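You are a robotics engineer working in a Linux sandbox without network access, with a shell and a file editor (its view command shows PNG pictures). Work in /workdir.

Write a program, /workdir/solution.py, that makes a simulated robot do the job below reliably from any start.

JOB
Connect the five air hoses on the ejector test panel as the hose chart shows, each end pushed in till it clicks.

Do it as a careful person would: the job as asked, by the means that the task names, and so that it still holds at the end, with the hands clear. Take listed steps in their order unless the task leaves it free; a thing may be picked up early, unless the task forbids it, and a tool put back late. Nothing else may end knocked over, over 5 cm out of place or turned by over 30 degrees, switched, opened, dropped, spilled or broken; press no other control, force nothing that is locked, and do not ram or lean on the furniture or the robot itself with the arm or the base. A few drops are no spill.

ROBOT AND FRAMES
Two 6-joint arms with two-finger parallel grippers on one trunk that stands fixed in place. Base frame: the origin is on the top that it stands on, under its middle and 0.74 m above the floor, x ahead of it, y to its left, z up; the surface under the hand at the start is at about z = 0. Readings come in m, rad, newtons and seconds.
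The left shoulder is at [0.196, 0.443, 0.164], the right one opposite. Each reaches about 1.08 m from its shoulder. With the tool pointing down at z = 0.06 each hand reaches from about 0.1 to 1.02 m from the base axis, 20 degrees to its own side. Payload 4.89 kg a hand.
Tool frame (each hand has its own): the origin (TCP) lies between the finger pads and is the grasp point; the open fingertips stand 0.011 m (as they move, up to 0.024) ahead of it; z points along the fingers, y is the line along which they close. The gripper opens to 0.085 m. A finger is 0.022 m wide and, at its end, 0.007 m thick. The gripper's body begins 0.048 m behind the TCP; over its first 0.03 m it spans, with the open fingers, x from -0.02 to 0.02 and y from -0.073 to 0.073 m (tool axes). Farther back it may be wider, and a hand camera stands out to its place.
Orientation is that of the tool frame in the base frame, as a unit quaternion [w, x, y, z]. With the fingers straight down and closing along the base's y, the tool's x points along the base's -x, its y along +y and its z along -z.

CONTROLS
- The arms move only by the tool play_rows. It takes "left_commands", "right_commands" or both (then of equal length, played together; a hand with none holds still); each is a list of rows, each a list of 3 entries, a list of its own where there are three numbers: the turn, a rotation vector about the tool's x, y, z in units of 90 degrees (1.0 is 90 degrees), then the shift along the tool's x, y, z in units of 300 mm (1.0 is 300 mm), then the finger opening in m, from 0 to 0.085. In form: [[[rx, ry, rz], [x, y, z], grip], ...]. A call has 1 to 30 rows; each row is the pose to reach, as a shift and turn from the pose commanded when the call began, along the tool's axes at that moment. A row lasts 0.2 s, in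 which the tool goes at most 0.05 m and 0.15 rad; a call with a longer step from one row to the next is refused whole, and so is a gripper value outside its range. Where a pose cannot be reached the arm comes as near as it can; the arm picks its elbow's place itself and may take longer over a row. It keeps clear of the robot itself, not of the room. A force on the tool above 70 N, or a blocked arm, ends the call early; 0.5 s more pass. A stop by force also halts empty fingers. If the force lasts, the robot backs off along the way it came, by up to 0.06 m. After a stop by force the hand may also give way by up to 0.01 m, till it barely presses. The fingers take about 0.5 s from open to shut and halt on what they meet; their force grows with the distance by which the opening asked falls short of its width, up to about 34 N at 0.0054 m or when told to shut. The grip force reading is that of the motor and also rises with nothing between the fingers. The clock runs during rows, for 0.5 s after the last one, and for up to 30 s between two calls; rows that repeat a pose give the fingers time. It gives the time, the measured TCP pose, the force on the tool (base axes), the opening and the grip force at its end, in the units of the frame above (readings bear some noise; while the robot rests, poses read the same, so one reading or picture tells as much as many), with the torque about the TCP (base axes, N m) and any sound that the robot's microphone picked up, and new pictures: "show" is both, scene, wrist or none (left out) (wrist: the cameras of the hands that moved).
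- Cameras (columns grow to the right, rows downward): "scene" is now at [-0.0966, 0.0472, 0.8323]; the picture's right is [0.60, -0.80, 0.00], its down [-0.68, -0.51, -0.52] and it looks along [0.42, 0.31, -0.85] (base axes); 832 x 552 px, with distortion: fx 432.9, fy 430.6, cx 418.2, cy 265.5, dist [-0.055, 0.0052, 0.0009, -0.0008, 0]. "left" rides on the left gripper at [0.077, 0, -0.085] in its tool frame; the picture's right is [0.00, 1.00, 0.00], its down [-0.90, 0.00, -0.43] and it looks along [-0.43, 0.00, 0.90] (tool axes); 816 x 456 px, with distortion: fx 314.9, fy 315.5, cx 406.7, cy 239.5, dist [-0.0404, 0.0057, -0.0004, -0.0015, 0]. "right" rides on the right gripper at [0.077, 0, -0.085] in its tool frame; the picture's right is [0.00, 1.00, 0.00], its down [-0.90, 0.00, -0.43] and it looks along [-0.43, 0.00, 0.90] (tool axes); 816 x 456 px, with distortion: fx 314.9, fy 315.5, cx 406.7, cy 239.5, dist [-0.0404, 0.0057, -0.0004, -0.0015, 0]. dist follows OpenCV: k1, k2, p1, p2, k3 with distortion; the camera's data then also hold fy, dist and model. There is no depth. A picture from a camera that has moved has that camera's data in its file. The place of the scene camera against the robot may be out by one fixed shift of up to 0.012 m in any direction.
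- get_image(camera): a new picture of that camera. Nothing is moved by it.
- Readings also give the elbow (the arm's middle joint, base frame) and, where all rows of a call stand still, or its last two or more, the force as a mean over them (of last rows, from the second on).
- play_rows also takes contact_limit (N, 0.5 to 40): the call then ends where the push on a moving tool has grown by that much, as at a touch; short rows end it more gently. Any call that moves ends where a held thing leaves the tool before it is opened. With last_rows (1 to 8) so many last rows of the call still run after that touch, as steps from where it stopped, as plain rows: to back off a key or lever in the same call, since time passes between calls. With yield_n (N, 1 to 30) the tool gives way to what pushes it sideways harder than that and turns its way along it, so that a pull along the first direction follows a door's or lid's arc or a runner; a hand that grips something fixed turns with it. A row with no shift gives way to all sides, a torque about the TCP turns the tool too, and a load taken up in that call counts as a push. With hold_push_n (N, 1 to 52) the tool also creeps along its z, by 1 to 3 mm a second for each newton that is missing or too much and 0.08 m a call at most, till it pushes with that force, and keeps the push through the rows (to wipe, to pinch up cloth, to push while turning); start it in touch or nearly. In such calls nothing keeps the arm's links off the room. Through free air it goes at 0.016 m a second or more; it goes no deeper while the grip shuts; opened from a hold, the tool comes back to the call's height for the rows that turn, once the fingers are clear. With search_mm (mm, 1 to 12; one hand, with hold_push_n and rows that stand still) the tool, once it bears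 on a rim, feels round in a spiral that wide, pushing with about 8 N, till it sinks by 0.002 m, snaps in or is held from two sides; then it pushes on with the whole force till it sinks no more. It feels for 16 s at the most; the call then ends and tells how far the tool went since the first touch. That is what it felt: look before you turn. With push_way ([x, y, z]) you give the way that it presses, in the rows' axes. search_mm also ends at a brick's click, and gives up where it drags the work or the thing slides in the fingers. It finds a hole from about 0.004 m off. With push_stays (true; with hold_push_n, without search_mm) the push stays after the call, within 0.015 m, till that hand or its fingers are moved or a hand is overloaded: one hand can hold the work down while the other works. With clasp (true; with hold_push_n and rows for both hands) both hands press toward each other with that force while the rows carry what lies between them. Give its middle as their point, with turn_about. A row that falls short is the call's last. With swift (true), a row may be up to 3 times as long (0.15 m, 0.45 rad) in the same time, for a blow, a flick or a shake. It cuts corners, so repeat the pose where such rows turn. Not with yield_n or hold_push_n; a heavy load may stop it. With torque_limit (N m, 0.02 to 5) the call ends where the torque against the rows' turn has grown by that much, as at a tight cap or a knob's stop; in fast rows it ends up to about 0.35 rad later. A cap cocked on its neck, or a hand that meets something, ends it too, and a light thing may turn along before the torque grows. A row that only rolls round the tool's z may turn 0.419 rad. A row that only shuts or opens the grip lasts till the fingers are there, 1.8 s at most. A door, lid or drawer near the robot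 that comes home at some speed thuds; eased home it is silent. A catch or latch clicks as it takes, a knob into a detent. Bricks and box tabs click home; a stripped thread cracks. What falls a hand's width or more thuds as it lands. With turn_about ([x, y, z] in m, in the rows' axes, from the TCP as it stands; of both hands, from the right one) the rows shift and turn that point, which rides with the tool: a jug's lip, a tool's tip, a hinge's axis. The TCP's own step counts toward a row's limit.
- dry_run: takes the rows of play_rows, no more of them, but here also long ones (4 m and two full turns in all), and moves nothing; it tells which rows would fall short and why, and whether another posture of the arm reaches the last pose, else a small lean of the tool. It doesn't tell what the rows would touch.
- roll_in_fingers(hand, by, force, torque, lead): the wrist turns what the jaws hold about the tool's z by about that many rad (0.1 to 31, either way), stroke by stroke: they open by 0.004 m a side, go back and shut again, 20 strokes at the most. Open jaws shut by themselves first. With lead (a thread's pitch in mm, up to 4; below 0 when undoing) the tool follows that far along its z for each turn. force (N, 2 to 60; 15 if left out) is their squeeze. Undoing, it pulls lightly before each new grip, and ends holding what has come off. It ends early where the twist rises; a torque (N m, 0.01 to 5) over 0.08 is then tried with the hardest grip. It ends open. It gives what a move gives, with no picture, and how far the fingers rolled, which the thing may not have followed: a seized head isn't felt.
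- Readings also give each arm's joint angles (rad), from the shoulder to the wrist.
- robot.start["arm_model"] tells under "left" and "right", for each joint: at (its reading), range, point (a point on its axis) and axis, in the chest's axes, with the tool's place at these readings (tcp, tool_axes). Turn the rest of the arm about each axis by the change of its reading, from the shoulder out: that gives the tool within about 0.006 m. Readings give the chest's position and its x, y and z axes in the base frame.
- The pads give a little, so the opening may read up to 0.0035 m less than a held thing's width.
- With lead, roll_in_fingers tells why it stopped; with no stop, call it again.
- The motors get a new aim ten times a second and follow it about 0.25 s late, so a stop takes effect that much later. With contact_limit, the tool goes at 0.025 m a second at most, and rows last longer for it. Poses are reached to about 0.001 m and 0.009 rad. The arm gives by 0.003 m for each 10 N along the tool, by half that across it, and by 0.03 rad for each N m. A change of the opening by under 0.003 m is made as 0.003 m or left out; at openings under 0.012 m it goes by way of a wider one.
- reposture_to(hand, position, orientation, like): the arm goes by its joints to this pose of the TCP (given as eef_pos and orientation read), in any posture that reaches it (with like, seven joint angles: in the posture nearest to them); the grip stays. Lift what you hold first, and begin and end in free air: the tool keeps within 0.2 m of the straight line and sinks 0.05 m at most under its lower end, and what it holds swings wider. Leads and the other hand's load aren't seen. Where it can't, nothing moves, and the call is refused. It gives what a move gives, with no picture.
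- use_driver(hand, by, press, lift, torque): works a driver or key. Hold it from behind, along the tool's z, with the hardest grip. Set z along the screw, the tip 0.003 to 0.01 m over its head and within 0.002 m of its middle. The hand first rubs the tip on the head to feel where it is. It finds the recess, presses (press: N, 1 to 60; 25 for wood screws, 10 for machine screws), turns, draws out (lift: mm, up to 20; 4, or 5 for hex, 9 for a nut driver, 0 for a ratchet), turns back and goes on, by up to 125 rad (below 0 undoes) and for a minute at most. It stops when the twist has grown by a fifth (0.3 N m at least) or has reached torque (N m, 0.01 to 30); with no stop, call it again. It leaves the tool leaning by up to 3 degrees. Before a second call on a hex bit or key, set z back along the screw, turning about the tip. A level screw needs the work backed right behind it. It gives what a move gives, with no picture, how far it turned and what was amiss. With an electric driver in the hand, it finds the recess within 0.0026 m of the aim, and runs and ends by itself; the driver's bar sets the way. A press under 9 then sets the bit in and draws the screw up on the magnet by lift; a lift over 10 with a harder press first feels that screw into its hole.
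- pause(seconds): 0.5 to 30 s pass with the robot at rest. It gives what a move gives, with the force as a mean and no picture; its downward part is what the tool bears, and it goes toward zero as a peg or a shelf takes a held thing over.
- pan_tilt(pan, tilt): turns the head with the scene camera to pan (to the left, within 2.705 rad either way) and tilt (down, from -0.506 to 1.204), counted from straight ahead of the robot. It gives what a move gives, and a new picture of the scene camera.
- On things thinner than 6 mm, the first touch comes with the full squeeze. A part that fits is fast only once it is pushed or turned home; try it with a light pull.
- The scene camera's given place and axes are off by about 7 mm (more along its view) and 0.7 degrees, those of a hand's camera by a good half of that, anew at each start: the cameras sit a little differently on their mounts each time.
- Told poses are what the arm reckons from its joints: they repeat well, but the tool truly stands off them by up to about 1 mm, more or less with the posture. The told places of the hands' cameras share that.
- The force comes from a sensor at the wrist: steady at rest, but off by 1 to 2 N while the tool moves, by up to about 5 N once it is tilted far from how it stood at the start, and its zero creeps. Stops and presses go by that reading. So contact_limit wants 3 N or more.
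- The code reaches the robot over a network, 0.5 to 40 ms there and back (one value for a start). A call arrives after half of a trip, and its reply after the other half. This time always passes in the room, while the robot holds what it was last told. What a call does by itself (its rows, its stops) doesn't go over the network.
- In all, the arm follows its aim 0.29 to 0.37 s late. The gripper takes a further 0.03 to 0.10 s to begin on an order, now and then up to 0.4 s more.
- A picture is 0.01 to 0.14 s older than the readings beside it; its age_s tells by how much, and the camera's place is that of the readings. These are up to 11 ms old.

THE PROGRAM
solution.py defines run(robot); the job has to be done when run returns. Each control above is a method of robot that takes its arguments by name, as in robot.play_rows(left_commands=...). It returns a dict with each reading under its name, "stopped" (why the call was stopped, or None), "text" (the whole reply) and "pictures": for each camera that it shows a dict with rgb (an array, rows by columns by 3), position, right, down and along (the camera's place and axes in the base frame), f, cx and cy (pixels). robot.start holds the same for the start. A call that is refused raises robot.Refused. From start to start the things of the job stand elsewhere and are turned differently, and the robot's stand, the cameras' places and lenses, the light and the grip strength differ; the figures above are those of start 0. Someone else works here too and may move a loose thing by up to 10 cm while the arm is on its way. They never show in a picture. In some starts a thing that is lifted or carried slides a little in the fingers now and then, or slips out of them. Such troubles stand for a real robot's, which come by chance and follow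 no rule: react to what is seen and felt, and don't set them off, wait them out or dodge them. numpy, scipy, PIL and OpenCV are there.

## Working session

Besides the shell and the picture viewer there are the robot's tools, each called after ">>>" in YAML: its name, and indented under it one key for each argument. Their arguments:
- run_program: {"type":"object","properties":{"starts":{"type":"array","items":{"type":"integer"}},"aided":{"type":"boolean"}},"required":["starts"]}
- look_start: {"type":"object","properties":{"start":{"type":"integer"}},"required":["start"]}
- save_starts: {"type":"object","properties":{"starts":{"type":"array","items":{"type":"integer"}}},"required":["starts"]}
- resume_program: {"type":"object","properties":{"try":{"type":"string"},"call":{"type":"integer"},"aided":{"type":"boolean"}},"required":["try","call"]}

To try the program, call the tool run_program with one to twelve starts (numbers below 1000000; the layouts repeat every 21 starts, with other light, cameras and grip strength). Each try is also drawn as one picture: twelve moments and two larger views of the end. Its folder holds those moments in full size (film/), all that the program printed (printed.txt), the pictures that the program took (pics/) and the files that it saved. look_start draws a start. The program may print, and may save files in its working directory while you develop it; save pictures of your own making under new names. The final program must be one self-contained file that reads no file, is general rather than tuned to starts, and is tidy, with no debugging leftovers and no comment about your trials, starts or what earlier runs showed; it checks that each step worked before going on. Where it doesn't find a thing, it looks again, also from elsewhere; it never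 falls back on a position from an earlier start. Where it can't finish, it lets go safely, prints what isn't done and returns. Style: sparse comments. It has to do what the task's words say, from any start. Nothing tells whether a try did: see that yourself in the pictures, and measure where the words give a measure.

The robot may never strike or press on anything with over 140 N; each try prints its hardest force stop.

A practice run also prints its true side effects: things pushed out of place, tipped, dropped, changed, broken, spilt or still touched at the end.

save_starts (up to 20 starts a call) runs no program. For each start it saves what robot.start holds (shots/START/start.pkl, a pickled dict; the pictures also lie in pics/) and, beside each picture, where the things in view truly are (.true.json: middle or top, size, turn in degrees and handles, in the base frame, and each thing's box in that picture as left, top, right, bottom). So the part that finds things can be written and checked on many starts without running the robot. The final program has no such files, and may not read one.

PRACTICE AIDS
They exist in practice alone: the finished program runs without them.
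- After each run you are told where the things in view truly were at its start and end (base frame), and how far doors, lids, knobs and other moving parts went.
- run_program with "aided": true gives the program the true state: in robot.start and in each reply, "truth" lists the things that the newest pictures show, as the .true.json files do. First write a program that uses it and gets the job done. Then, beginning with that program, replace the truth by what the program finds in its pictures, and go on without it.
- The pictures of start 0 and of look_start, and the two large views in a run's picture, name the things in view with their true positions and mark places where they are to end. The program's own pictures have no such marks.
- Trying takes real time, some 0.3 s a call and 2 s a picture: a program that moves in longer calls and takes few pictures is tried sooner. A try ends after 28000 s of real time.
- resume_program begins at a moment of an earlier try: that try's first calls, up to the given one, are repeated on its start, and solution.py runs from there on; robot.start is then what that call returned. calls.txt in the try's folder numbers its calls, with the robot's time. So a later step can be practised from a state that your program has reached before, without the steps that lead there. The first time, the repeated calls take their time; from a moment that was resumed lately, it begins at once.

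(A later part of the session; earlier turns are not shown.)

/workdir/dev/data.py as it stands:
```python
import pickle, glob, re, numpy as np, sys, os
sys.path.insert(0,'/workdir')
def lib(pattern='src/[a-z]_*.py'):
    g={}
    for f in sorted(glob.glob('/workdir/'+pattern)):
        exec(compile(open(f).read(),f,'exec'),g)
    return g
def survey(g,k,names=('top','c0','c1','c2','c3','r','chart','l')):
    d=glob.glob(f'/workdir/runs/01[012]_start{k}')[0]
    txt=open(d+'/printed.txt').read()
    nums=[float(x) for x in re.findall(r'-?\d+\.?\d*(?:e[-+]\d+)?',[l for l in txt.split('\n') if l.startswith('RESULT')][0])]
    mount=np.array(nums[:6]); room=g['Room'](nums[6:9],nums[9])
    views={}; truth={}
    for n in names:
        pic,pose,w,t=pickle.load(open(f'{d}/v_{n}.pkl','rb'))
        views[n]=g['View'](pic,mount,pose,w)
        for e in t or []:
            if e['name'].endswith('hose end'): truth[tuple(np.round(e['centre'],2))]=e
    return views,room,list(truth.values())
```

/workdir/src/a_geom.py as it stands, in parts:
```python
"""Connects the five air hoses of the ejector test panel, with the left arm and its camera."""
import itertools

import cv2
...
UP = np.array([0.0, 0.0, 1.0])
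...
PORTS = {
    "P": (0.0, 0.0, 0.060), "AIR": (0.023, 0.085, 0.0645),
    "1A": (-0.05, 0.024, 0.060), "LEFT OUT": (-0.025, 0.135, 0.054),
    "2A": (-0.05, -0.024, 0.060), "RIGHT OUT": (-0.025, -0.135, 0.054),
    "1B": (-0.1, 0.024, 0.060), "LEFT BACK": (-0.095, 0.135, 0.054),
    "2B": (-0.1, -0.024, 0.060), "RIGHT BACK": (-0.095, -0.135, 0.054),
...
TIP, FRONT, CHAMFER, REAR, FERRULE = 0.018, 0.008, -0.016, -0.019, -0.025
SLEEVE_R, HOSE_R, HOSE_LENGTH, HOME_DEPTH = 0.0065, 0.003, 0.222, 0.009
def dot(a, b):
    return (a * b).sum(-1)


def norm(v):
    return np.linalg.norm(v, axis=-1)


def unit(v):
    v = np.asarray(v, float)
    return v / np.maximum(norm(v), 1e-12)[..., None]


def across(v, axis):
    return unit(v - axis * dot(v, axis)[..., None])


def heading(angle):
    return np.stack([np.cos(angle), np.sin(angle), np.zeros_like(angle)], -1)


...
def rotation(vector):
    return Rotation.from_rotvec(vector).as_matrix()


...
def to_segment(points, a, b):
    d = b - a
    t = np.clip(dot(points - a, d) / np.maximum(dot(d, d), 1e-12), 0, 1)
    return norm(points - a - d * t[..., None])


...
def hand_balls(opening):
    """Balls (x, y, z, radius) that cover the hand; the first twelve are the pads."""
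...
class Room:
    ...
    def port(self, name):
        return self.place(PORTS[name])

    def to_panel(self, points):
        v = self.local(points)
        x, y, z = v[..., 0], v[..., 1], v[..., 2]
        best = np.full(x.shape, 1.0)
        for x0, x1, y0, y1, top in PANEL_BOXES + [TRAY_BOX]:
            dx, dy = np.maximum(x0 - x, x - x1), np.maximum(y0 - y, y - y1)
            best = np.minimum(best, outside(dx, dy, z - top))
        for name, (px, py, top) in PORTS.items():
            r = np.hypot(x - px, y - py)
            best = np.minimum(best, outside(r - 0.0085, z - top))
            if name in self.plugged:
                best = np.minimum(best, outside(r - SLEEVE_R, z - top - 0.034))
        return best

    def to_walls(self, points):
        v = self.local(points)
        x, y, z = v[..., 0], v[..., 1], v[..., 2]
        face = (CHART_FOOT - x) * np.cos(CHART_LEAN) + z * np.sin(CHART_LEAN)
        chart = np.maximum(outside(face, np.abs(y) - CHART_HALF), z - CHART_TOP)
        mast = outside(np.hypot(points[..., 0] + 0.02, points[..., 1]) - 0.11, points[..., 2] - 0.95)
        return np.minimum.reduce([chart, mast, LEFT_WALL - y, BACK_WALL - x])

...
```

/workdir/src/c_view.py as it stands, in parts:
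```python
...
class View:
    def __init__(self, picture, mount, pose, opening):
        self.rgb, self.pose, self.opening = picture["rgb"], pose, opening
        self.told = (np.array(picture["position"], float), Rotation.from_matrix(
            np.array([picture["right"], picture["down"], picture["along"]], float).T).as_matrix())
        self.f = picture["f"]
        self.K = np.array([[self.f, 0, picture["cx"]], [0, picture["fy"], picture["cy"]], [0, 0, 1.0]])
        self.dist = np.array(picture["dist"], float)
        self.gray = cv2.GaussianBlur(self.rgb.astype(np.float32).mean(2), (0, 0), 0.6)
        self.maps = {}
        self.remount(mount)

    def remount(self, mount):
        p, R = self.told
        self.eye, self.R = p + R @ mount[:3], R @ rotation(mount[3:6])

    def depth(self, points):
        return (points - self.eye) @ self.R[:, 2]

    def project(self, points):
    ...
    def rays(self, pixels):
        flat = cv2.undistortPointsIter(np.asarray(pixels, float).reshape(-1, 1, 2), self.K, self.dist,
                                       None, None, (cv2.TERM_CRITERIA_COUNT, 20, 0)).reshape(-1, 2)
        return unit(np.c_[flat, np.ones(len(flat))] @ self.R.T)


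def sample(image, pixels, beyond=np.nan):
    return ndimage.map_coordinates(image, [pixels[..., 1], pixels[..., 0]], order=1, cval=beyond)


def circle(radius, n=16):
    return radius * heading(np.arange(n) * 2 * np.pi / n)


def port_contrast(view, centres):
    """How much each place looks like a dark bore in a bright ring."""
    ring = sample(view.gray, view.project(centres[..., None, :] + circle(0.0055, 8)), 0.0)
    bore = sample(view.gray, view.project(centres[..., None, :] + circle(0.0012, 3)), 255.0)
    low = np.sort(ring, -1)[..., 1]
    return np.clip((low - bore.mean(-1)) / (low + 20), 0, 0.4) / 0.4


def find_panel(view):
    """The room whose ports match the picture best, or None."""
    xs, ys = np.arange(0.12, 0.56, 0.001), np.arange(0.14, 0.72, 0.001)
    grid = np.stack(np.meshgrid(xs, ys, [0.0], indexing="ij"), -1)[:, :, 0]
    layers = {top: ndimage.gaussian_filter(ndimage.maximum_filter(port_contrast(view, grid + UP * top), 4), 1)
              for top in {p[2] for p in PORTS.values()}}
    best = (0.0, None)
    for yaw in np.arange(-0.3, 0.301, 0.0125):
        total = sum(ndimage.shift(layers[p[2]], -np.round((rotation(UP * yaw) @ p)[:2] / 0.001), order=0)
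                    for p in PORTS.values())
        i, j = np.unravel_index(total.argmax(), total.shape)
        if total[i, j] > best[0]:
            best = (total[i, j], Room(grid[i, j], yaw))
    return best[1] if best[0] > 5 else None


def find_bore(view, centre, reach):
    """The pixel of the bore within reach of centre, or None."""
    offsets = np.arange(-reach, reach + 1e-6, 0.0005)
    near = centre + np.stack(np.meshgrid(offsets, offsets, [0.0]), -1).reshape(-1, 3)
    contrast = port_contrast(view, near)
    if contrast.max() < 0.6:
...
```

View /workdir/dev/m1.png

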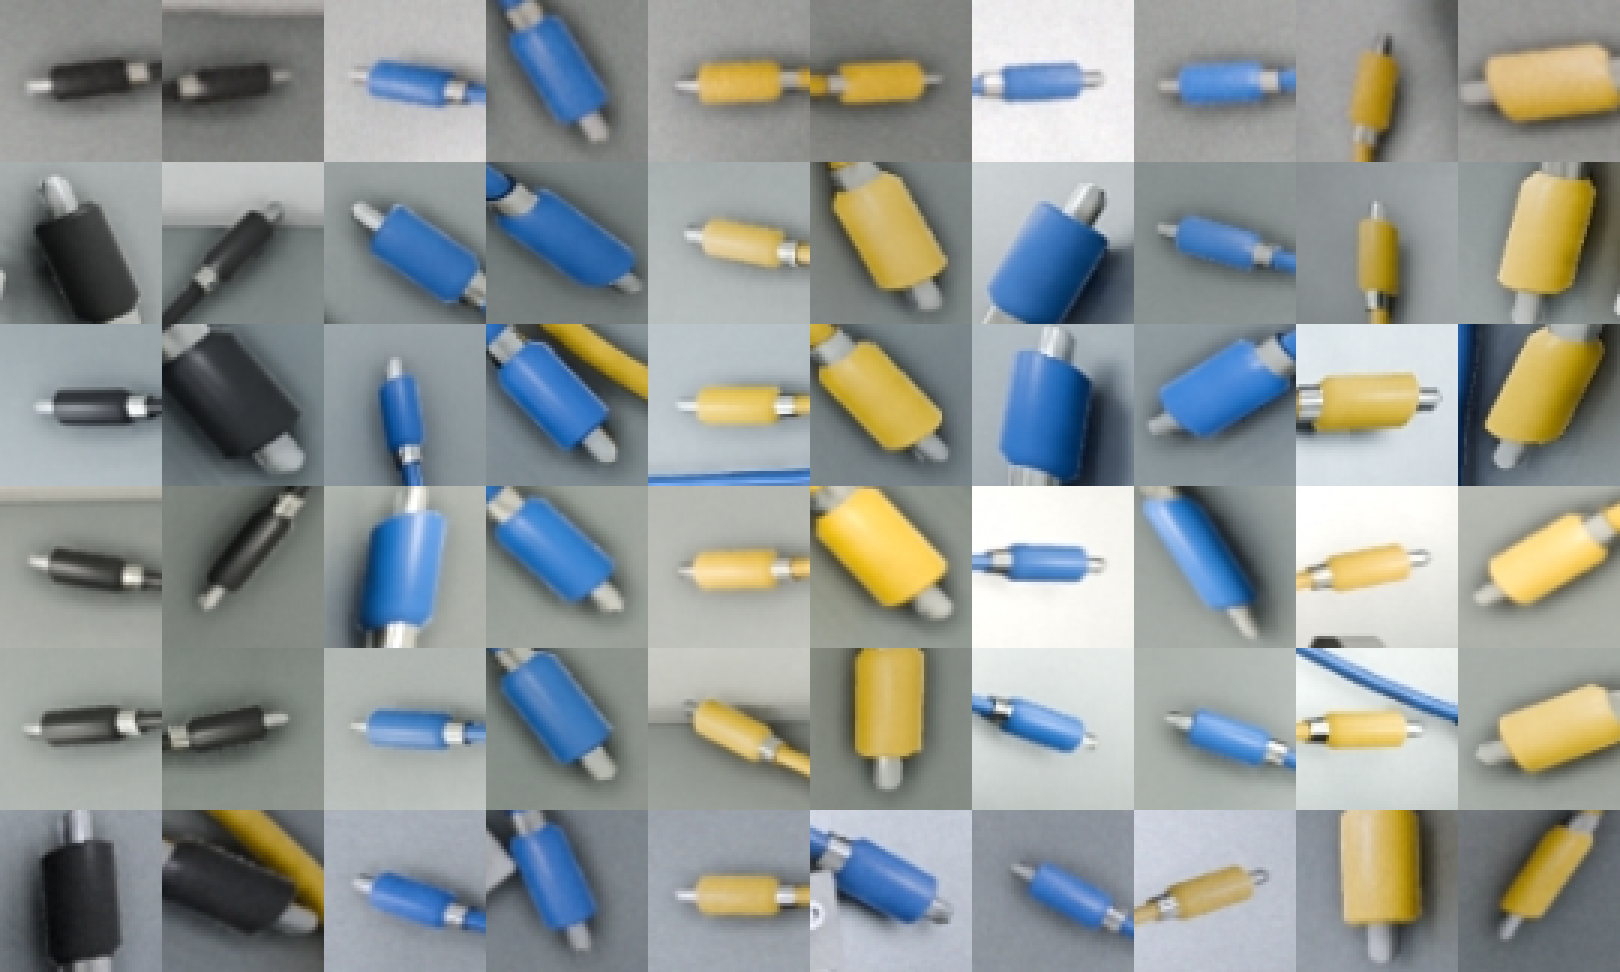

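```bash
cd /workdir && python3 - <<'E'
import re
s=open('src/c_view.py').read()
s=s.replace('''        self.maps = {}
        self.remount(mount)
''','''        self.masks = {}
        self.remount(mount)
''')
s=s.replace('''        return unit(np.c_[flat, np.ones(len(flat))] @ self.R.T)

''','''        return unit(np.c_[flat, np.ones(len(flat))] @ self.R.T)

    @functools.cached_property
    def hand(self):
        """The pixels that the hand covers."""
        p, R = self.pose
        balls = hand_balls(self.opening)
        shell = (balls[:, None, :3] + (balls[:, None, 3:] + 0.0015) * directions(40)) @ R.T + p
        covered = np.zeros(self.gray.shape, np.uint8)
        for side, first in ((-1, 12), (1, 19)):
            pad = list(np.flatnonzero(balls[:12, 1] * side > 0))
            for group in (pad, pad[2:] + [first, first + 1], [first + k for k in range(1, 7)]):
                outline = cv2.convexHull(self.project(shell[group].reshape(-1, 3)).astype(np.int32))
                cv2.fillConvexPoly(covered, outline, 1)
        return covered > 0

    @functools.cached_property
    def balanced(self):
        rgb = cv2.GaussianBlur(self.rgb.astype(np.float32), (0, 0), 0.6)
        lit = rgb[::4, ::4][self.gray[::4, ::4] > 0.8 * np.median(self.gray)] + 1
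        return rgb / np.median(lit / lit.mean(1, keepdims=True), 0)

    def stain(self, colour):
        """A picture that is bright where this colour is."""
        r, g, b = self.balanced.transpose(2, 0, 1)
        return (r + g) / 2 - b if colour == "yellow" else b - r if colour == "blue" else -self.gray

    def mask(self, colour):
        if colour not in self.masks:
            if colour == "black":
                around = cv2.morphologyEx(cv2.medianBlur(self.gray, 5), cv2.MORPH_CLOSE, np.ones((55, 55)))
                found = (self.gray < 0.52 * np.minimum(around, 170)) & ~self.mask("blue") & ~self.mask("yellow")
            else:
                found = self.stain(colour) > (2 * self.gray + 20) * (0.15 if colour == "yellow" else 0.23)
            found = cv2.morphologyEx((found & ~self.hand).astype(np.uint8), cv2.MORPH_CLOSE, np.ones((3, 3)))
            self.masks[colour] = found > 0
        return self.masks[colour]

    def shows(self, colour, points):
        """1 where points have the colour, 0 where they have not, NaN where they are out of sight."""
        u, v = np.moveaxis(np.rint(self.project(points)).astype(int), -1, 0)
        rows, columns = self.gray.shape
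        inside = (u >= 0) & (u < columns) & (v >= 0) & (v < rows) & (self.depth(points) > 0.02)
        u, v = u * inside, v * inside
        return np.where(inside & ~self.hand[v, u], self.mask(colour)[v, u], np.nan)

''')
s=s.replace('''def port_contrast(''','''def directions(n):
    z = (2 * np.arange(n) + 1) / n - 1
    return heading(np.arange(n) * 2.39996) * np.sqrt(1 - z * z)[:, None] + UP * z[:, None]


def port_contrast(''',1)
open('src/c_view.py','w').write(s)
s=open('src/a_geom.py').read()
s=s.replace('import itertools\n','import collections\nimport functools\nimport itertools\n')
open('src/a_geom.py','w').write(s)
E
cat > src/d_find.py <<'E'


# ---------------------------------------------------------------- finding hoses

End = collections.namedtuple("End", "colour centre axis")
MIDDLE = (FRONT + REAR) / 2
PATCH = np.stack(np.meshgrid(*[np.arange(-0.036, 0.0361, 0.0015)] * 2), -1).reshape(-1, 2)
PATCH = PATCH[norm(PATCH) < 0.036]


def square_to(axis):
    u = across(np.eye(3)[np.abs(axis).argmin()], axis)
    return np.array([u, np.cross(axis, u)])


def blobs(view, colour):
    """Rays to the thick spots of a colour, with the depth that each would have as a sleeve."""
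    thickness = cv2.distanceTransform(view.mask(colour).astype(np.uint8), cv2.DIST_L2, 5)
    peaks = np.argwhere((thickness >= ndimage.maximum_filter(thickness, 9)) & (thickness > 3.8) & (thickness < 30))
    taken, found = np.zeros(thickness.shape, bool), []
    for v, u in sorted(peaks, key=lambda at: -thickness[at[0], at[1]]):
        if taken[v, u]:
            continue
        size = thickness[v, u]
        top, left = max(v - int(3.5 * size), 0), max(u - int(3.5 * size), 0)
        window = np.s_[top:v + int(3.5 * size) + 1, left:u + int(3.5 * size) + 1]
        labels = ndimage.label(thickness[window] > 0.72 * size, np.ones((3, 3)))[0]
        core = labels == labels[v - top, u - left]
        taken[window] |= core
        if core.sum() < 2.5 * size * size:
            row, column = ndimage.center_of_mass(core)
            found.append((view.rays([left + column, top + row])[0], view.f * SLEEVE_R / size))
    return found


def likeness(view, colour, middle, trial_axes):
    """For each axis, how much the picture looks like a sleeve there; NaN if it is out of sight."""
    ray = unit(middle - view.eye)
    plane = square_to(ray)
    shown = view.shows(colour, middle + PATCH @ plane)
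    seen, shown = ~np.isnan(shown), np.nan_to_num(shown)
    flat, steep = trial_axes @ plane.T, np.abs(trial_axes @ ray)[:, None]
    along, aside = unit(flat) @ PATCH.T, (unit(flat)[:, ::-1] * [1, -1]) @ PATCH.T
    short = norm(flat)[:, None]

    def rod(start, stop, radius):
        bulge = steep * np.sqrt(np.maximum(radius ** 2 - aside ** 2, 0))
        return ((np.abs(aside) < radius) & (along > (start - MIDDLE) * short - bulge)
                & (along < (stop - MIDDLE) * short + bulge))

    def share(area):
        return (area @ shown) / np.maximum(area @ (1.0 * seen), 3)

    sleeve, body = rod(REAR + 0.002, FRONT - 0.001, 0.0056), rod(REAR - 0.002, FRONT + 0.002, 0.0082)
    around = rod(REAR - 0.005, TIP + 0.003, 0.0125) & ~body & ~rod(-0.06, REAR, 0.0055)
    hose = rod(FERRULE - 0.012, FERRULE - 0.002, 0.0025)
    front = rod(FRONT, TIP + 0.012, 0.003) & ~body
    score = 0.8 * share(sleeve) + 0.2 * share(hose) - 1.2 * share(around) - 0.2 * share(front)
    return np.where(sleeve @ (1.0 * seen) > 0.6 * sleeve.sum(1), score, np.nan)


def outline(view, centre, axis):
    """Points of a sleeve (along, across, across) on its outline in the picture, with their normals."""
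    ring = circle(1.0, 32)[:, :2]
    body = np.concatenate([np.c_[np.full(32, s), ring * r] for s, r in (
        (FRONT, SLEEVE_R - 0.0006), (FRONT - 0.0006, SLEEVE_R), (CHAMFER, SLEEVE_R), (REAR, 0.0048))])
    frame = np.vstack([axis, square_to(axis)])
    pixels = view.project(centre + body @ frame)
    hull = cv2.convexHull(pixels.astype(np.float32), returnPoints=False)[:, 0]
    edges = np.roll(pixels[hull], -1, 0) - pixels[hull]
    run = np.r_[0, np.cumsum(norm(edges))]
    spots = np.arange(0, run[-1], max(run[-1] / 70, 1.0))
    k = np.searchsorted(run, spots, "right") - 1
    t = ((spots - run[k]) / norm(edges)[k])[:, None]
    points = body[hull[k]] * (1 - t) + body[np.roll(hull, -1)[k]] * t
    normals = unit(edges[k][:, ::-1] * [1, -1])
    at = view.project(centre + points @ frame)
    normals *= np.sign(dot(normals, at - pixels.mean(0)))[:, None]
    scale = view.f / view.depth(centre)
    tip, front, rear, tail = view.project(centre + np.outer([TIP, FRONT, REAR, FERRULE - 0.01], axis))
    clear = (to_segment(at, tip, front) > 0.0034 * scale) & (to_segment(at, rear, tail) > 0.005 * scale)
    return points[clear] @ frame, normals[clear]


def fit_end(views, end, stiffness=1.0):
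    """Fits a sleeve's outline to the pictures; also gives the share of it that each one confirms."""
    centre, axis = end.centre, end.axis
    stains = [view.stain(end.colour) for view in views]
    for reach in (0.003, 0.002, 0.0015, 0.001, 0.001):
        tilts, slopes, errors, weights, owners = square_to(axis), [], [], [], []
        for index, (view, stain) in enumerate(zip(views, stains)):
            points, normals = outline(view, centre, axis)
            seen = ~np.isnan(view.shows(end.colour, centre + points))
            points, normals = points[seen], normals[seen]
            pixels, scale = view.project(centre + points), view.f / view.depth(centre)
            steps = np.linspace(-1, 1, 31) * max(reach * scale, 1.5)
            probes = pixels[:, None] + normals[:, None] * steps[:, None]
            drop = np.nan_to_num(sample(stain, probes - 0.6 * normals[:, None])
                                 - sample(stain, probes + 0.6 * normals[:, None]))
            peak = drop.max(1, initial=0)
            top = np.maximum(drop - 0.75 * peak[:, None], 0) + 1e-9
            moves = [np.broadcast_to(e, points.shape) for e in np.eye(3)] + [np.cross(t, points) for t in tilts]
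            slopes.append(np.stack([dot(view.project(centre + points + 1e-4 * m) - pixels, normals) / 1e-4
                                    for m in moves], -1))
            errors.append(top @ steps / top.sum(1))
            weights.append(np.clip(peak / 8 - 0.5, 0, 1))
            owners.append(np.full(len(points), index))
        J, e, w, owners = (np.concatenate(v) for v in (slopes, errors, weights, owners))
        x = np.zeros(5)
        for softness in (3.0, 1.5, 0.8, 0.5, 0.5):
            robust = w / (1 + ((e - J @ x) / softness) ** 2) ** 2
            prior = np.diag(np.r_[np.full(3, 1e5), np.full(2, 10.0)]) * stiffness
            x = np.linalg.solve((J.T * robust) @ J + prior, (J.T * robust) @ e)
        centre, axis = centre + x[:3], rotation(x[3:] @ tilts) @ axis
    agrees = (np.abs(e - J @ x) < 0.6) & (w > 0.5)
    return End(end.colour, centre, axis), [agrees[owners == i].sum() / max((owners == i).sum(), 25)
                                           for i in range(len(views))]


def judge(views, end):
    middle = end.centre + MIDDLE * end.axis
    return np.array([likeness(view, end.colour, middle, end.axis[None])[0] for view in views])


def find_ends(views, colour, room):
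    """The hose ends that at least two of the views show."""
    spots, guesses, ends = [blobs(view, colour) for view in views], [], []
    for (one, these), (other, those) in itertools.combinations(zip(views, spots), 2):
        for (a, depth_a), (b, depth_b) in itertools.product(these, those):
            if a @ b > 0.985:
                continue
            t = np.linalg.lstsq(np.c_[a, -b], other.eye - one.eye, rcond=None)[0]
            p, q = one.eye + t[0] * a, other.eye + t[1] * b
            sizes = np.array([one.depth(p) / depth_a, other.depth(q) / depth_b])
            middle = (p + q) / 2
            if (norm(p - q) < 0.005 and 0.72 < sizes.min() and sizes.max() < 1.5 and -0.003 < middle[2] < 0.3
                    and room.to_panel(middle, plugs=False) > 0 and room.to_walls(middle) > -0.01):
                guesses.append((norm(p - q) + 0.004 * a @ b, middle))
    trial_axes, tried = directions(400), []
    for _, middle in sorted(guesses, key=lambda guess: guess[0]):
        if any(norm(middle - e.centre) < 0.016 for e in ends) or any(norm(middle - m) < 0.003 for m in tried):
            continue
        tried.append(middle)
        scores = np.array([likeness(view, colour, middle, trial_axes) for view in views])
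        best = np.maximum(np.nan_to_num(scores) - 0.25, 0).sum(0).argmax()
        witnesses = [view for view, score in zip(views, scores[:, best]) if score > 0.35]
        if len(witnesses) < 2:
            continue
        end, shares = fit_end(witnesses, End(colour, middle - MIDDLE * trial_axes[best], trial_axes[best]))
        scores = judge(views, end)
        flipped = End(colour, end.centre + 2 * MIDDLE * end.axis, -end.axis)
        if np.nansum(judge(witnesses, flipped)) > np.nansum(judge(witnesses, end)):
            end, shares = fit_end(witnesses, flipped)
            scores = judge(views, end)
        if sorted(shares)[-2] > 0.55 and (scores > 0.6).sum() >= max(2, (scores < 0.2).sum()):
            ends.append(end)
    return ends
E
python3 - <<'E'
s=open('/workdir/src/a_geom.py').read()
s=s.replace("def to_panel(self, points):","def to_panel(self, points, plugs=True):").replace("if name in self.plugged:","if plugs and name in self.plugged:")
open('/workdir/src/a_geom.py','w').write(s)
E
cat > dev/t5.py <<'E'
from dev.data import *
import cv2,time,re
np.set_printoptions(precision=4,suppress=True)
g=lib()
for k in map(int,sys.argv[1:]):
    V,room,T=survey(g,k)
    t0=time.time()
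    out=[]
    for col in ('yellow','blue','black'):
        E=g['find_ends'](list(V.values()),col,room)
        out.append(len(E))
        for e in E:
            tt=[t for t in T if t['name'].startswith(col)]
            if tt:
                t=min(tt,key=lambda t:np.linalg.norm(e.centre-t['centre']))
                yaw=(np.degrees(np.arctan2(e.axis[1],e.axis[0]))-t['yaw'])%180-90
                print(k,col,np.round(e.centre,3),'err mm',np.round((e.centre-t['centre'])*1e3,1),'yaw %.1f'%yaw,'pitch %.1f'%np.degrees(e.axis[2]),t['tilt'],'ax %.1f'%e.axis[0])
    print(k,out,round(time.time()-t0,1))
E
PYTHONPATH=. python3 dev/t5.py 0 1 2
```

```text
Traceback (most recent call last):
  File "/workdir/dev/t5.py", line 2, in <module>
    import cv2,time,re
ModuleNotFoundError: No module named 'cv2'
```

```bash
cd /workdir && echo $PYTHONPATH; sed -i 's/^from dev.data import/from data import/' dev/t5.py; python3 dev/t5.py 0 1 2
```

```text
0 yellow [0.179 0.244 0.008] err mm [0.5 0.1 0.9] yaw 1.0 pitch -2.1 90 ax -1.0
0 yellow [0.315 0.72  0.008] err mm [-0.9 -0.8  0.8] yaw 0.6 pitch 1.7 90 ax -1.0
0 yellow [0.584 0.735 0.007] err mm [-0.2 -0.2 -0.3] yaw 0.8 pitch -1.8 90 ax 1.0
0 yellow [0.446 0.195 0.008] err mm [3.5 0.4 1. ] yaw -0.7 pitch -0.5 90 ax 1.0
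0 blue [0.429 0.648 0.007] err mm [-0.  -0.6  0.7] yaw 0.5 pitch -5.0 90 ax 1.0
0 blue [0.163 0.687 0.007] err mm [-0.4  0.   1.4] yaw -6.5 pitch -10.4 90 ax -1.0
0 blue [0.243 0.138 0.008] err mm [ 0.5 -0.1  1.5] yaw 6.6 pitch -11.3 90 ax -1.0
0 blue [0.512 0.153 0.007] err mm [0.9 1.  1. ] yaw -0.1 pitch -5.1 90 ax 1.0
0 black [0.575 0.816 0.005] err mm [ 0.1  0.5 -1.9] yaw 3.1 pitch -6.0 90 ax 1.0
0 [4, 4, 1] 8.0
1 yellow [0.164 0.181 0.008] err mm [-1.3  1.   0.9] yaw 0.3 pitch -0.6 90 ax -0.9
1 yellow [0.475 0.655 0.007] err mm [0.3 0.2 0.7] yaw 1.2 pitch -1.0 90 ax 1.0
1 yellow [0.213 0.716 0.008] err mm [-1.1 -0.4  1.3] yaw 3.6 pitch -1.8 89 ax -1.0
1 blue [0.363 0.121 0.009] err mm [-1.9  0.3  2.7] yaw 1.4 pitch -0.2 90 ax -1.0
1 blue [0.385 0.59  0.008] err mm [-0.6 -0.2  2.3] yaw -0.7 pitch 3.8 90 ax 0.9
1 black [0.15  0.582 0.008] err mm [-1.4  0.1  1.2] yaw -2.7 pitch 0.2 93 ax -0.9
1 black [0.379 0.723 0.01 ] err mm [-0.4 -0.3  2. ] yaw 4.4 pitch 0.1 94 ax 0.8
1 [3, 2, 2] 7.5
2 yellow [0.413 0.202 0.005] err mm [ 2.7 -0.2 -1.8] yaw -0.1 pitch -0.4 90 ax 1.0
2 yellow [0.477 0.676 0.005] err mm [ 2.7  0.8 -1.5] yaw 0.6 pitch -1.6 90 ax 1.0
2 yellow [0.142 0.198 0.005] err mm [ 0.4 -0.9 -2.3] yaw -0.0 pitch -0.2 90 ax -1.0
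2 yellow [0.21  0.722 0.005] err mm [ 0.1  1.2 -2. ] yaw -0.9 pitch -1.2 90 ax -1.0
2 blue [0.312 0.611 0.005] err mm [ 0.9  0.7 -0.7] yaw 0.3 pitch 0.1 90 ax -1.0
2 blue [0.578 0.663 0.006] err mm [ 2.7  1.1 -0.5] yaw 1.0 pitch -3.8 90 ax 1.0
2 blue [0.277 0.136 0.004] err mm [ 0.4 -0.2 -2. ] yaw 0.7 pitch -0.8 90 ax -1.0
2 blue [0.539 0.065 0.004] err mm [ 3.4 -1.6 -2.1] yaw 0.0 pitch -2.7 90 ax 1.0
2 black [0.396 0.787 0.007] err mm [ 1.3  1.4 -0.1] yaw 11.3 pitch -9.9 91 ax 0.6
2 black [0.203 0.599 0.005] err mm [-0.4  0.7 -2.1] yaw -10.3 pitch -2.8 91 ax -0.8
2 [4, 4, 2] 6.5
```

```bash
cd /workdir && cat > dev/show.py <<'E'
import cv2, numpy as np
def crop(g,v,e,size=60,z=5,mask=False):
    px=v.project(e.centre-0.005*e.axis); x0,y0=np.round(px).astype(int)-size//2
    src=v.rgb if not mask else (v.rgb//2+v.mask(e.colour)[...,None].astype(np.uint8)*120)
    M=np.array([[z,0,-x0*z+(z-1)/2],[0,z,-y0*z+(z-1)/2]],float)
    im=cv2.warpAffine(src,M,(size*z,size*z),flags=cv2.INTER_LINEAR)
    pts,n=g['outline'](v,e.centre,e.axis)
    for p in v.project(e.centre+pts): cv2.circle(im,tuple(np.round(M@[p[0],p[1],1]).astype(int).tolist()),1,(255,0,0),-1)
    return im
def grid(ims,cols,out):
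    ims=list(ims)
    while len(ims)%cols: ims.append(ims[0]*0)
    cv2.imwrite(out,np.vstack([np.hstack(ims[i:i+cols]) for i in range(0,len(ims),cols)])[:,:,::-1])
E
cat > dev/t6.py <<'E'
from data import *
from show import *
np.set_printoptions(precision=2,suppress=True)
g=lib()
V,room,T=survey(g,0)
ims=[]
for col in ('blue','black'):
  for e in g['find_ends'](list(V.values()),col,room):
    sc=g['judge'](list(V.values()),e); print(e.centre,sc,np.array(g['fit_end'](list(V.values()),e)[1]))
    for v,s in zip(V.values(),sc):
        if not np.isnan(s): ims.append(crop(g,v,e,46,6))
grid(ims,6,'dev/m1.png')
E
python3 dev/t6.py
```

```text
[0.43 0.65 0.01] [ nan 0.98  nan  nan  nan  nan 0.8  0.99] [0.56 0.91 0.   0.   0.   0.   0.92 0.98]
[0.16 0.69 0.01] [0.92  nan 0.77 0.85  nan  nan  nan 0.71] [0.71 0.   0.67 0.36 0.   0.   0.   0.72]
[0.24 0.14 0.01] [0.93  nan  nan  nan  nan 0.67  nan  nan] [0.73 0.2  0.   0.4  0.   0.57 0.   0.  ]
[0.51 0.15 0.01] [ nan  nan  nan  nan  nan 0.93 0.84  nan] [0.  0.  0.  0.  0.8 1.  0.7 0. ]
[0.58 0.82 0.01] [ nan  nan  nan  nan  nan  nan 0.8  0.88] [0.   0.   0.   0.   0.   0.   0.83 0.75]
```

View /workdir/dev/m1.png

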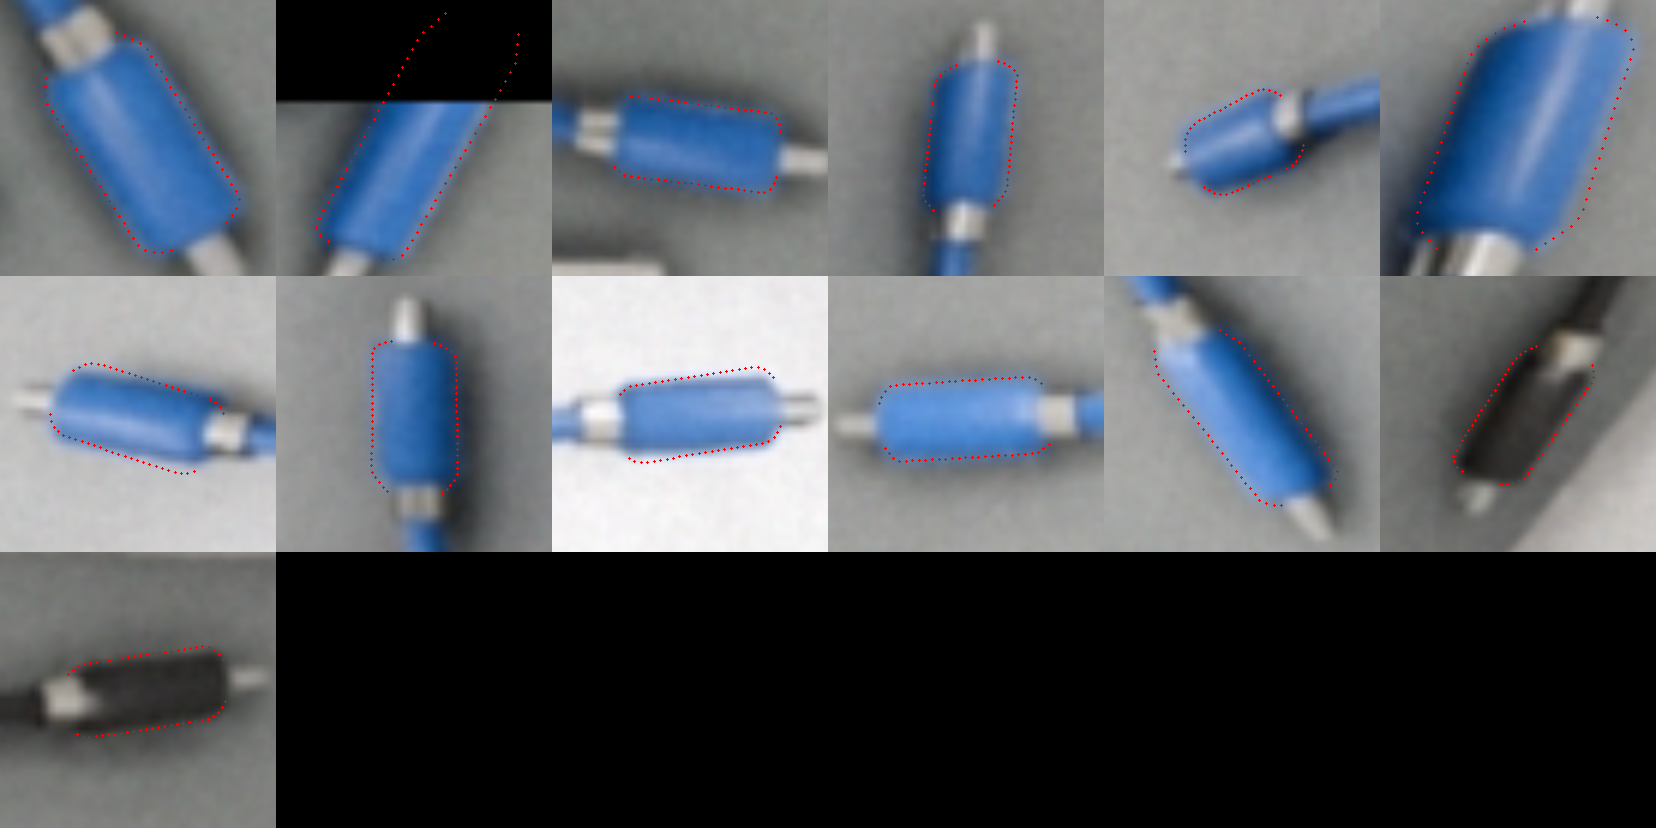

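```bash
cd /workdir && cat > dev/t7.py <<'E'
from data import *
from scipy.optimize import least_squares
np.set_printoptions(precision=4,suppress=True,linewidth=200)
g=lib(); Room=g['Room']; PORTS=g['PORTS']
allres={}
for k in range(21):
    V,room,T=survey(g,k)
    views=[V[n] for n in ('top','c0','c1','c2','c3','r','l')]
    seen=[(v,n,g['find_bore'](v,room.port(n),0.003)) for v in views for n in PORTS]
    seen=[s for s in seen if s[2] is not None]
    K0=views[0].K.copy(); d0=views[0].dist.copy()
    def misfit(x,mode):
        tr=Room(x[6:9],x[9])
        for v in views:
            v.remount(x[:6]); v.K=K0.copy(); v.dist=d0.copy()
            if mode>=1: v.K[0,0]*=1+x[10]; v.K[1,1]*=1+x[10]
            if mode>=2: v.K[0,2]+=x[11]*300; v.K[1,2]+=x[12]*300; v.dist[0]+=x[13]
        return np.r_[np.concatenate([v.project(tr.port(n))-p for v,n,p in seen]),x[10:]*0.1]
    out=f'{k} n={len(seen)} f={K0[0,0]:.0f} '
    for mode in (0,1,2):
        x=least_squares(misfit,np.r_[np.zeros(6),room.origin,room.yaw,0,0,0,0],args=(mode,),loss='soft_l1',f_scale=0.4,x_scale=0.001).x
        r=misfit(x,mode)[:-4]
        out+=f'| rms {np.sqrt(np.mean(r**2)):.2f} mz {x[2]*1e3:5.1f} o {(x[6]*1e3+25)%50-45:5.1f} {(x[7]*1e3+25)%50-28:5.1f} {x[8]*1e3:5.1f} '+(f'df {x[10]*100:5.2f}% ' if mode else '')+(str(x[11:]) if mode==2 else '')
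    print(out)
E
python3 dev/t7.py
```

```text
0 n=47 f=315 | rms 0.22 mz   4.9 o   0.1  -0.5   0.6 | rms 0.22 mz   4.6 o   0.1  -0.5   0.7 df  0.12% | rms 0.21 mz   4.2 o   0.1  -0.5   0.8 df  0.16% [-0.0003 -0.0014  0.0025]
1 n=48 f=315 | rms 0.20 mz   6.4 o  -0.8  -0.3   0.6 | rms 0.19 mz   6.2 o  -0.8  -0.3   0.6 df  0.09% | rms 0.17 mz   5.8 o  -0.8  -0.3   0.6 df  0.20% [-0.0029  0.0016  0.0028]
2 n=49 f=315 | rms 0.24 mz  -2.0 o   1.2  -0.2   0.3 | rms 0.24 mz  -1.7 o   1.2  -0.2   0.3 df -0.12% | rms 0.20 mz  -1.9 o   1.3  -0.3   0.4 df -0.10% [-0.0042 -0.0026  0.0005]
3 n=49 f=315 | rms 0.16 mz   0.6 o  -0.3   0.3   0.1 | rms 0.16 mz   0.7 o  -0.3   0.3   0.1 df -0.06% | rms 0.13 mz   0.4 o  -0.3   0.3   0.1 df  0.02% [-0.0035  0.0007  0.002 ]
4 n=48 f=315 | rms 0.12 mz  -1.9 o   0.3   0.7  -0.2 | rms 0.12 mz  -2.0 o   0.3   0.7  -0.2 df  0.04% | rms 0.09 mz  -2.3 o   0.3   0.6  -0.3 df  0.15% [-0.0024  0.0023  0.0014]
5 n=49 f=315 | rms 0.24 mz   1.2 o  -1.2  -0.7   0.3 | rms 0.24 mz   1.1 o  -1.2  -0.7   0.4 df  0.03% | rms 0.22 mz   0.9 o  -1.1  -0.7   0.4 df  0.03% [-0.0019 -0.0024  0.0013]
6 n=46 f=315 | rms 0.18 mz   0.3 o   0.2  -0.5   0.4 | rms 0.17 mz  -0.4 o   0.2  -0.5   0.5 df  0.29% | rms 0.16 mz  -0.6 o   0.3  -0.5   0.5 df  0.33% [-0.0018 -0.0018  0.0007]
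7 n=48 f=315 | rms 0.31 mz  -2.8 o  -1.1  -0.6  -0.5 | rms 0.30 mz  -4.1 o  -1.1  -0.6  -0.3 df  0.52% | rms 0.29 mz  -4.4 o  -1.1  -0.6  -0.3 df  0.63% [-0.0004  0.0032  0.002 ]
8 n=48 f=315 | rms 0.17 mz  -9.6 o  -0.6   0.4  -0.1 | rms 0.16 mz -10.5 o  -0.6   0.3  -0.0 df  0.34% | rms 0.13 mz -10.5 o  -0.5   0.3   0.1 df  0.29% [-0.0021 -0.003   0.0005]
9 n=47 f=315 | rms 0.24 mz   0.1 o   0.3   0.1   0.5 | rms 0.23 mz   0.7 o   0.2   0.1   0.4 df -0.27% | rms 0.18 mz   0.2 o   0.3   0.0   0.4 df -0.16% [-0.0052 -0.0008  0.0028]
10 n=46 f=315 | rms 0.17 mz   1.4 o   1.2   0.1   0.3 | rms 0.17 mz   1.7 o   1.2   0.1   0.3 df -0.12% | rms 0.15 mz   1.4 o   1.2   0.1   0.3 df -0.05% [-0.0031 -0.0006  0.0011]
11 n=48 f=315 | rms 0.17 mz   4.0 o   0.3  -1.1   0.2 | rms 0.16 mz   3.5 o   0.4  -1.1   0.3 df  0.20% | rms 0.14 mz   3.2 o   0.4  -1.2   0.3 df  0.26% [-0.0022 -0.0016  0.001 ]
12 n=50 f=315 | rms 0.17 mz  -3.9 o  -0.1  -1.8   0.4 | rms 0.17 mz  -3.6 o  -0.1  -1.7   0.4 df -0.11% | rms 0.16 mz  -3.8 o  -0.1  -1.8   0.4 df -0.06% [-0.0021 -0.0001  0.0012]
13 n=47 f=315 | rms 0.24 mz  -0.3 o   1.0  -1.4  -0.2 | rms 0.24 mz  -0.2 o   1.0  -1.4  -0.2 df -0.04% | rms 0.23 mz  -0.1 o   1.0  -1.4  -0.2 df -0.10% [-0.0005 -0.0027 -0.0007]
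14 n=47 f=315 | rms 0.27 mz   1.1 o  -0.7  -0.4  -0.1 | rms 0.26 mz   2.2 o  -0.7  -0.3  -0.2 df -0.50% | rms 0.25 mz   2.0 o  -0.7  -0.4  -0.1 df -0.46% [-0.0016 -0.0018  0.0012]
15 n=51 f=315 | rms 0.33 mz   0.1 o  -1.0   0.6  -0.4 | rms 0.32 mz  -1.0 o  -1.0   0.6  -0.3 df  0.43% | rms 0.28 mz  -1.2 o  -0.9   0.5  -0.3 df  0.50% [-0.0056  0.0003  0.0009]
16 n=48 f=315 | rms 0.16 mz   2.1 o  -0.3  -0.0  -0.2 | rms 0.15 mz   1.7 o  -0.3  -0.0  -0.2 df  0.15% | rms 0.15 mz   1.8 o  -0.3  -0.0  -0.2 df  0.13% [0.0011 0.0003 0.    ]
17 n=50 f=315 | rms 0.23 mz  -3.2 o  -0.6  -1.1  -0.2 | rms 0.23 mz  -3.4 o  -0.5  -1.1  -0.1 df  0.10% | rms 0.22 mz  -3.6 o  -0.5  -1.1  -0.0 df  0.09% [-0.0014 -0.0024  0.0018]
18 n=49 f=315 | rms 0.23 mz  -3.3 o  -0.4   0.5   0.1 | rms 0.19 mz  -4.9 o  -0.3   0.5   0.3 df  0.65% | rms 0.19 mz  -4.9 o  -0.4   0.5   0.3 df  0.64% [ 0.0003  0.     -0.0002]
19 n=50 f=315 | rms 0.34 mz   4.6 o  -1.1  -1.3  -0.5 | rms 0.32 mz   3.4 o  -1.1  -1.4  -0.3 df  0.49% | rms 0.31 mz   3.0 o  -1.1  -1.4  -0.4 df  0.65% [-0.0033  0.0029  0.0016]
20 n=49 f=315 | rms 0.18 mz  -1.1 o   0.1   0.0  -0.3 | rms 0.18 mz  -1.7 o   0.2   0.0  -0.2 df  0.23% | rms 0.15 mz  -2.0 o   0.2  -0.0  -0.1 df  0.25% [-0.0025 -0.0018  0.0011]
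```

```bash
cd /workdir && python3 - <<'E'
s=open('src/d_find.py').read()
s=s.replace('''            slopes.append(np.stack([dot(view.project(centre + points + 1e-4 * m) - pixels, normals) / 1e-4
                                    for m in moves], -1))
''','''            shifts = [dot(view.project(centre + points + 1e-4 * m) - pixels, normals) / 1e-4 for m in moves]
            slopes.append(np.stack(shifts + [np.full(len(points), k == index) for k in range(len(views))], -1))
''')
s=s.replace('''        x = np.zeros(5)
''','''        # The unknowns: a shift, a tilt, and how far each picture's blur swells the outline.
        prior = np.diag(np.r_[np.full(3, 1e5), np.full(2, 10.0), np.full(len(views), 1.0)])
        x = np.zeros(len(prior))
''')
s=s.replace('''            prior = np.diag(np.r_[np.full(3, 1e5), np.full(2, 10.0)]) * stiffness
''','')
s=s.replace("rotation(x[3:] @ tilts)","rotation(x[3:5] @ tilts)").replace("def fit_end(views, end, stiffness=1.0):","def fit_end(views, end):")
s=s.replace("max(reach * scale, 1.5)","max(reach * scale, 2.0)")
open('src/d_find.py','w').write(s)
E
python3 dev/t5.py 0 1 2 | cut -c1-100; python3 dev/t5.py 3 4 5 6 7 8 9 10 11 12 13 14 15 16 17 18 19 20 | grep -v err
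```

```text
0 yellow [0.179 0.244 0.008] err mm [-0.1  0.2  0.8] yaw 0.7 pitch 0.3 90 ax -1.0
0 yellow [0.315 0.72  0.008] err mm [-1.1 -0.9  1. ] yaw 0.3 pitch 0.7 90 ax -1.0
0 yellow [0.584 0.735 0.007] err mm [-0.1 -0.2 -0.2] yaw 0.7 pitch -1.5 90 ax 1.0
0 yellow [0.446 0.196 0.008] err mm [2.7 0.5 0.7] yaw -0.6 pitch -0.5 90 ax 1.0
0 blue [0.429 0.648 0.007] err mm [ 0.3 -0.7  0.6] yaw 0.3 pitch -4.0 90 ax 1.0
0 blue [0.163 0.687 0.008] err mm [-0.2 -0.5  2. ] yaw -0.5 pitch -0.8 90 ax -1.0
0 blue [0.243 0.138 0.008] err mm [-0.3  0.2  2.2] yaw 1.1 pitch -0.5 90 ax -1.0
0 blue [0.511 0.153 0.008] err mm [0.4 1.  1.7] yaw 0.4 pitch -0.8 90 ax 1.0
0 black [0.575 0.816 0.006] err mm [-0.  -0.1 -1. ] yaw 0.3 pitch -1.6 90 ax 1.0
0 [4, 4, 1] 7.6
1 yellow [0.163 0.181 0.008] err mm [-1.6  1.   0.6] yaw -0.2 pitch 0.4 90 ax -0.9
1 yellow [0.475 0.655 0.007] err mm [0.3 0.1 0.9] yaw 0.9 pitch -0.5 90 ax 1.0
1 yellow [0.213 0.716 0.008] err mm [-1.2 -0.3  1.3] yaw 3.6 pitch -1.7 89 ax -1.0
1 blue [0.363 0.121 0.009] err mm [-2.1  0.5  2.6] yaw 0.3 pitch 1.4 90 ax -1.0
1 blue [0.385 0.59  0.008] err mm [-0.5 -0.2  2.4] yaw -0.8 pitch 4.1 90 ax 0.9
1 blue [0.631 0.13  0.009] err mm [-2.4  1.   3. ] yaw 0.4 pitch 0.2 90 ax 1.0
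1 black [0.149 0.582 0.009] err mm [-1.6 -0.4  1.8] yaw -0.9 pitch 1.9 93 ax -0.8
1 black [0.379 0.723 0.009] err mm [0.1 0.3 1.5] yaw 2.8 pitch 1.7 94 ax 0.8
1 [3, 3, 2] 5.8
2 yellow [0.413 0.202 0.005] err mm [ 2.7 -0.2 -1.8] yaw -0.1 pitch -0.4 90 ax 1.0
2 yellow [0.477 0.676 0.006] err mm [ 2.7  0.8 -1.5] yaw 0.5 pitch -1.4 90 ax 1.0
2 yellow [0.142 0.198 0.005] err mm [ 0.1 -0.8 -2.4] yaw -0.2 pitch 0.6 90 ax -1.0
2 yellow [0.21  0.722 0.005] err mm [ 0.1  1.2 -2.1] yaw -0.9 pitch -1.2 90 ax -1.0
2 blue [0.312 0.61  0.006] err mm [0.7 0.3 0.3] yaw 0.7 pitch 0.6 90 ax -1.0
2 blue [0.577 0.663 0.006] err mm [2.3 1.  0.1] yaw 0.5 pitch -0.8 90 ax 1.0
2 blue [0.277 0.136 0.004] err mm [ 0.3 -0.  -1.6] yaw -0.1 pitch -0.0 90 ax -1.0
2 blue [0.539 0.065 0.004] err mm [ 3.4 -1.5 -1.9] yaw 0.2 pitch -1.7 90 ax 1.0
2 black [0.396 0.788 0.007] err mm [1.3 1.7 0.2] yaw 7.7 pitch -0.3 91 ax 0.7
2 black [0.203 0.598 0.006] err mm [-0.3  0.2 -1.2] yaw -6.2 pitch 0.3 91 ax -0.7
2 [4, 4, 2] 6.8
3 [4, 4, 1] 8.4
4 [4, 4, 2] 6.4
5 [4, 4, 2] 6.3
6 [4, 4, 1] 5.1
7 [4, 3, 3] 6.6
8 [4, 4, 2] 6.1
9 [4, 4, 2] 7.2
10 [4, 4, 2] 7.0
11 [4, 4, 1] 6.7
12 [4, 4, 1] 6.4
13 [4, 4, 1] 8.0
14 [4, 5, 2] 5.8
15 [4, 3, 1] 7.3
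16 [4, 4, 2] 7.5
17 [4, 4, 2] 6.4
18 [4, 4, 3] 8.0
19 [4, 4, 2] 7.9
20 [4, 3, 1] 7.8
```

```bash
cd /workdir && cat > dev/t6.py <<'E'
from data import *
from show import *
np.set_printoptions(precision=2,suppress=True)
g=lib()
ims=[]
for k,col in ((7,'black'),(14,'blue'),(18,'black')):
  V,room,T=survey(g,k)
  for e in g['find_ends'](list(V.values()),col,room):
    sc=g['judge'](list(V.values()),e); print(k,np.round(e.centre*1e3),e.axis,sc,np.array(g['fit_end'](list(V.values()),e)[1]))
    if e.centre[2]>0.012 or e.centre[2]<0.003:
      for v,s in zip(V.values(),sc):
        if s>0.4: ims.append(crop(g,v,e,100,3))
grid(ims,5,'dev/m1.png')
V,room,T=survey(g,14)
grid([(v.rgb//3+np.stack([v.mask('yellow'),v.mask('black'),v.mask('blue')],-1).astype(np.uint8)*170+v.hand[...,None]*np.array([80,0,80],np.uint8))[::2,::2] for v in V.values()],4,'dev/m2.png')
E
python3 dev/t6.py
```

```text
7 [368. 666.   6.] [-0.97  0.22  0.01] [0.92 0.96  nan 0.9   nan  nan  nan 0.99] [0.96 0.86 0.   0.88 0.   0.   0.   0.98]
7 [630. 605.   5.] [ 0.98 -0.22 -0.01] [ nan  nan  nan  nan  nan  nan 0.73 0.88] [0.   0.76 0.   0.   0.   0.   0.69 0.96]
7 [118. 428.  93.] [-0.07  1.   -0.01] [0.3  0.83 0.64  nan 0.69  nan  nan  nan] [0.33 0.76 0.8  0.   0.37 0.   0.   0.  ]
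14 [426. 693.   7.] [ 0.99  0.11 -0.03] [0.98 0.98  nan  nan  nan  nan 0.66 0.98] [0.98 1.   0.   0.   0.   0.   0.04 0.71]
14 [157. 669.   7.] [-1.   -0.08 -0.02] [0.94  nan 0.72 0.88  nan  nan  nan 0.83] [0.87 0.   0.85 0.93 0.   0.   0.   0.85]
14 [433. 135.   8.] [ 1.   -0.03 -0.01] [0.9   nan  nan  nan  nan 0.99 0.73  nan] [0.83 0.   0.   0.   0.   0.89 0.95 0.  ]
14 [164. 143.   7.] [-1.    0.03  0.01] [0.99 0.86  nan  nan  nan 0.76  nan  nan] [0.95 0.92 0.   0.   0.   0.94 0.   0.  ]
14 [157. 668.   8.] [-0.99  0.05 -0.15] [0.97  nan 0.74 0.85  nan  nan  nan 0.56] [0.89 0.   0.85 0.93 0.   0.   0.   0.83]
18 [285. 283.  14.] [-0.9  -0.17 -0.41] [ 0.65   nan  0.55  0.63 -0.06   nan   nan   nan] [0.36 0.24 0.64 0.46 0.15 0.   0.   0.  ]
18 [317. 722.   6.] [-1.    0.07 -0.02] [0.98  nan  nan  nan  nan  nan  nan 0.99] [0.98 0.   0.   0.88 0.   0.   0.   1.  ]
18 [589. 708.   3.] [ 1.   -0.05 -0.01] [ nan  nan  nan  nan  nan  nan 0.91 0.89] [0.   0.   0.   0.   0.   0.   0.96 0.98]
```

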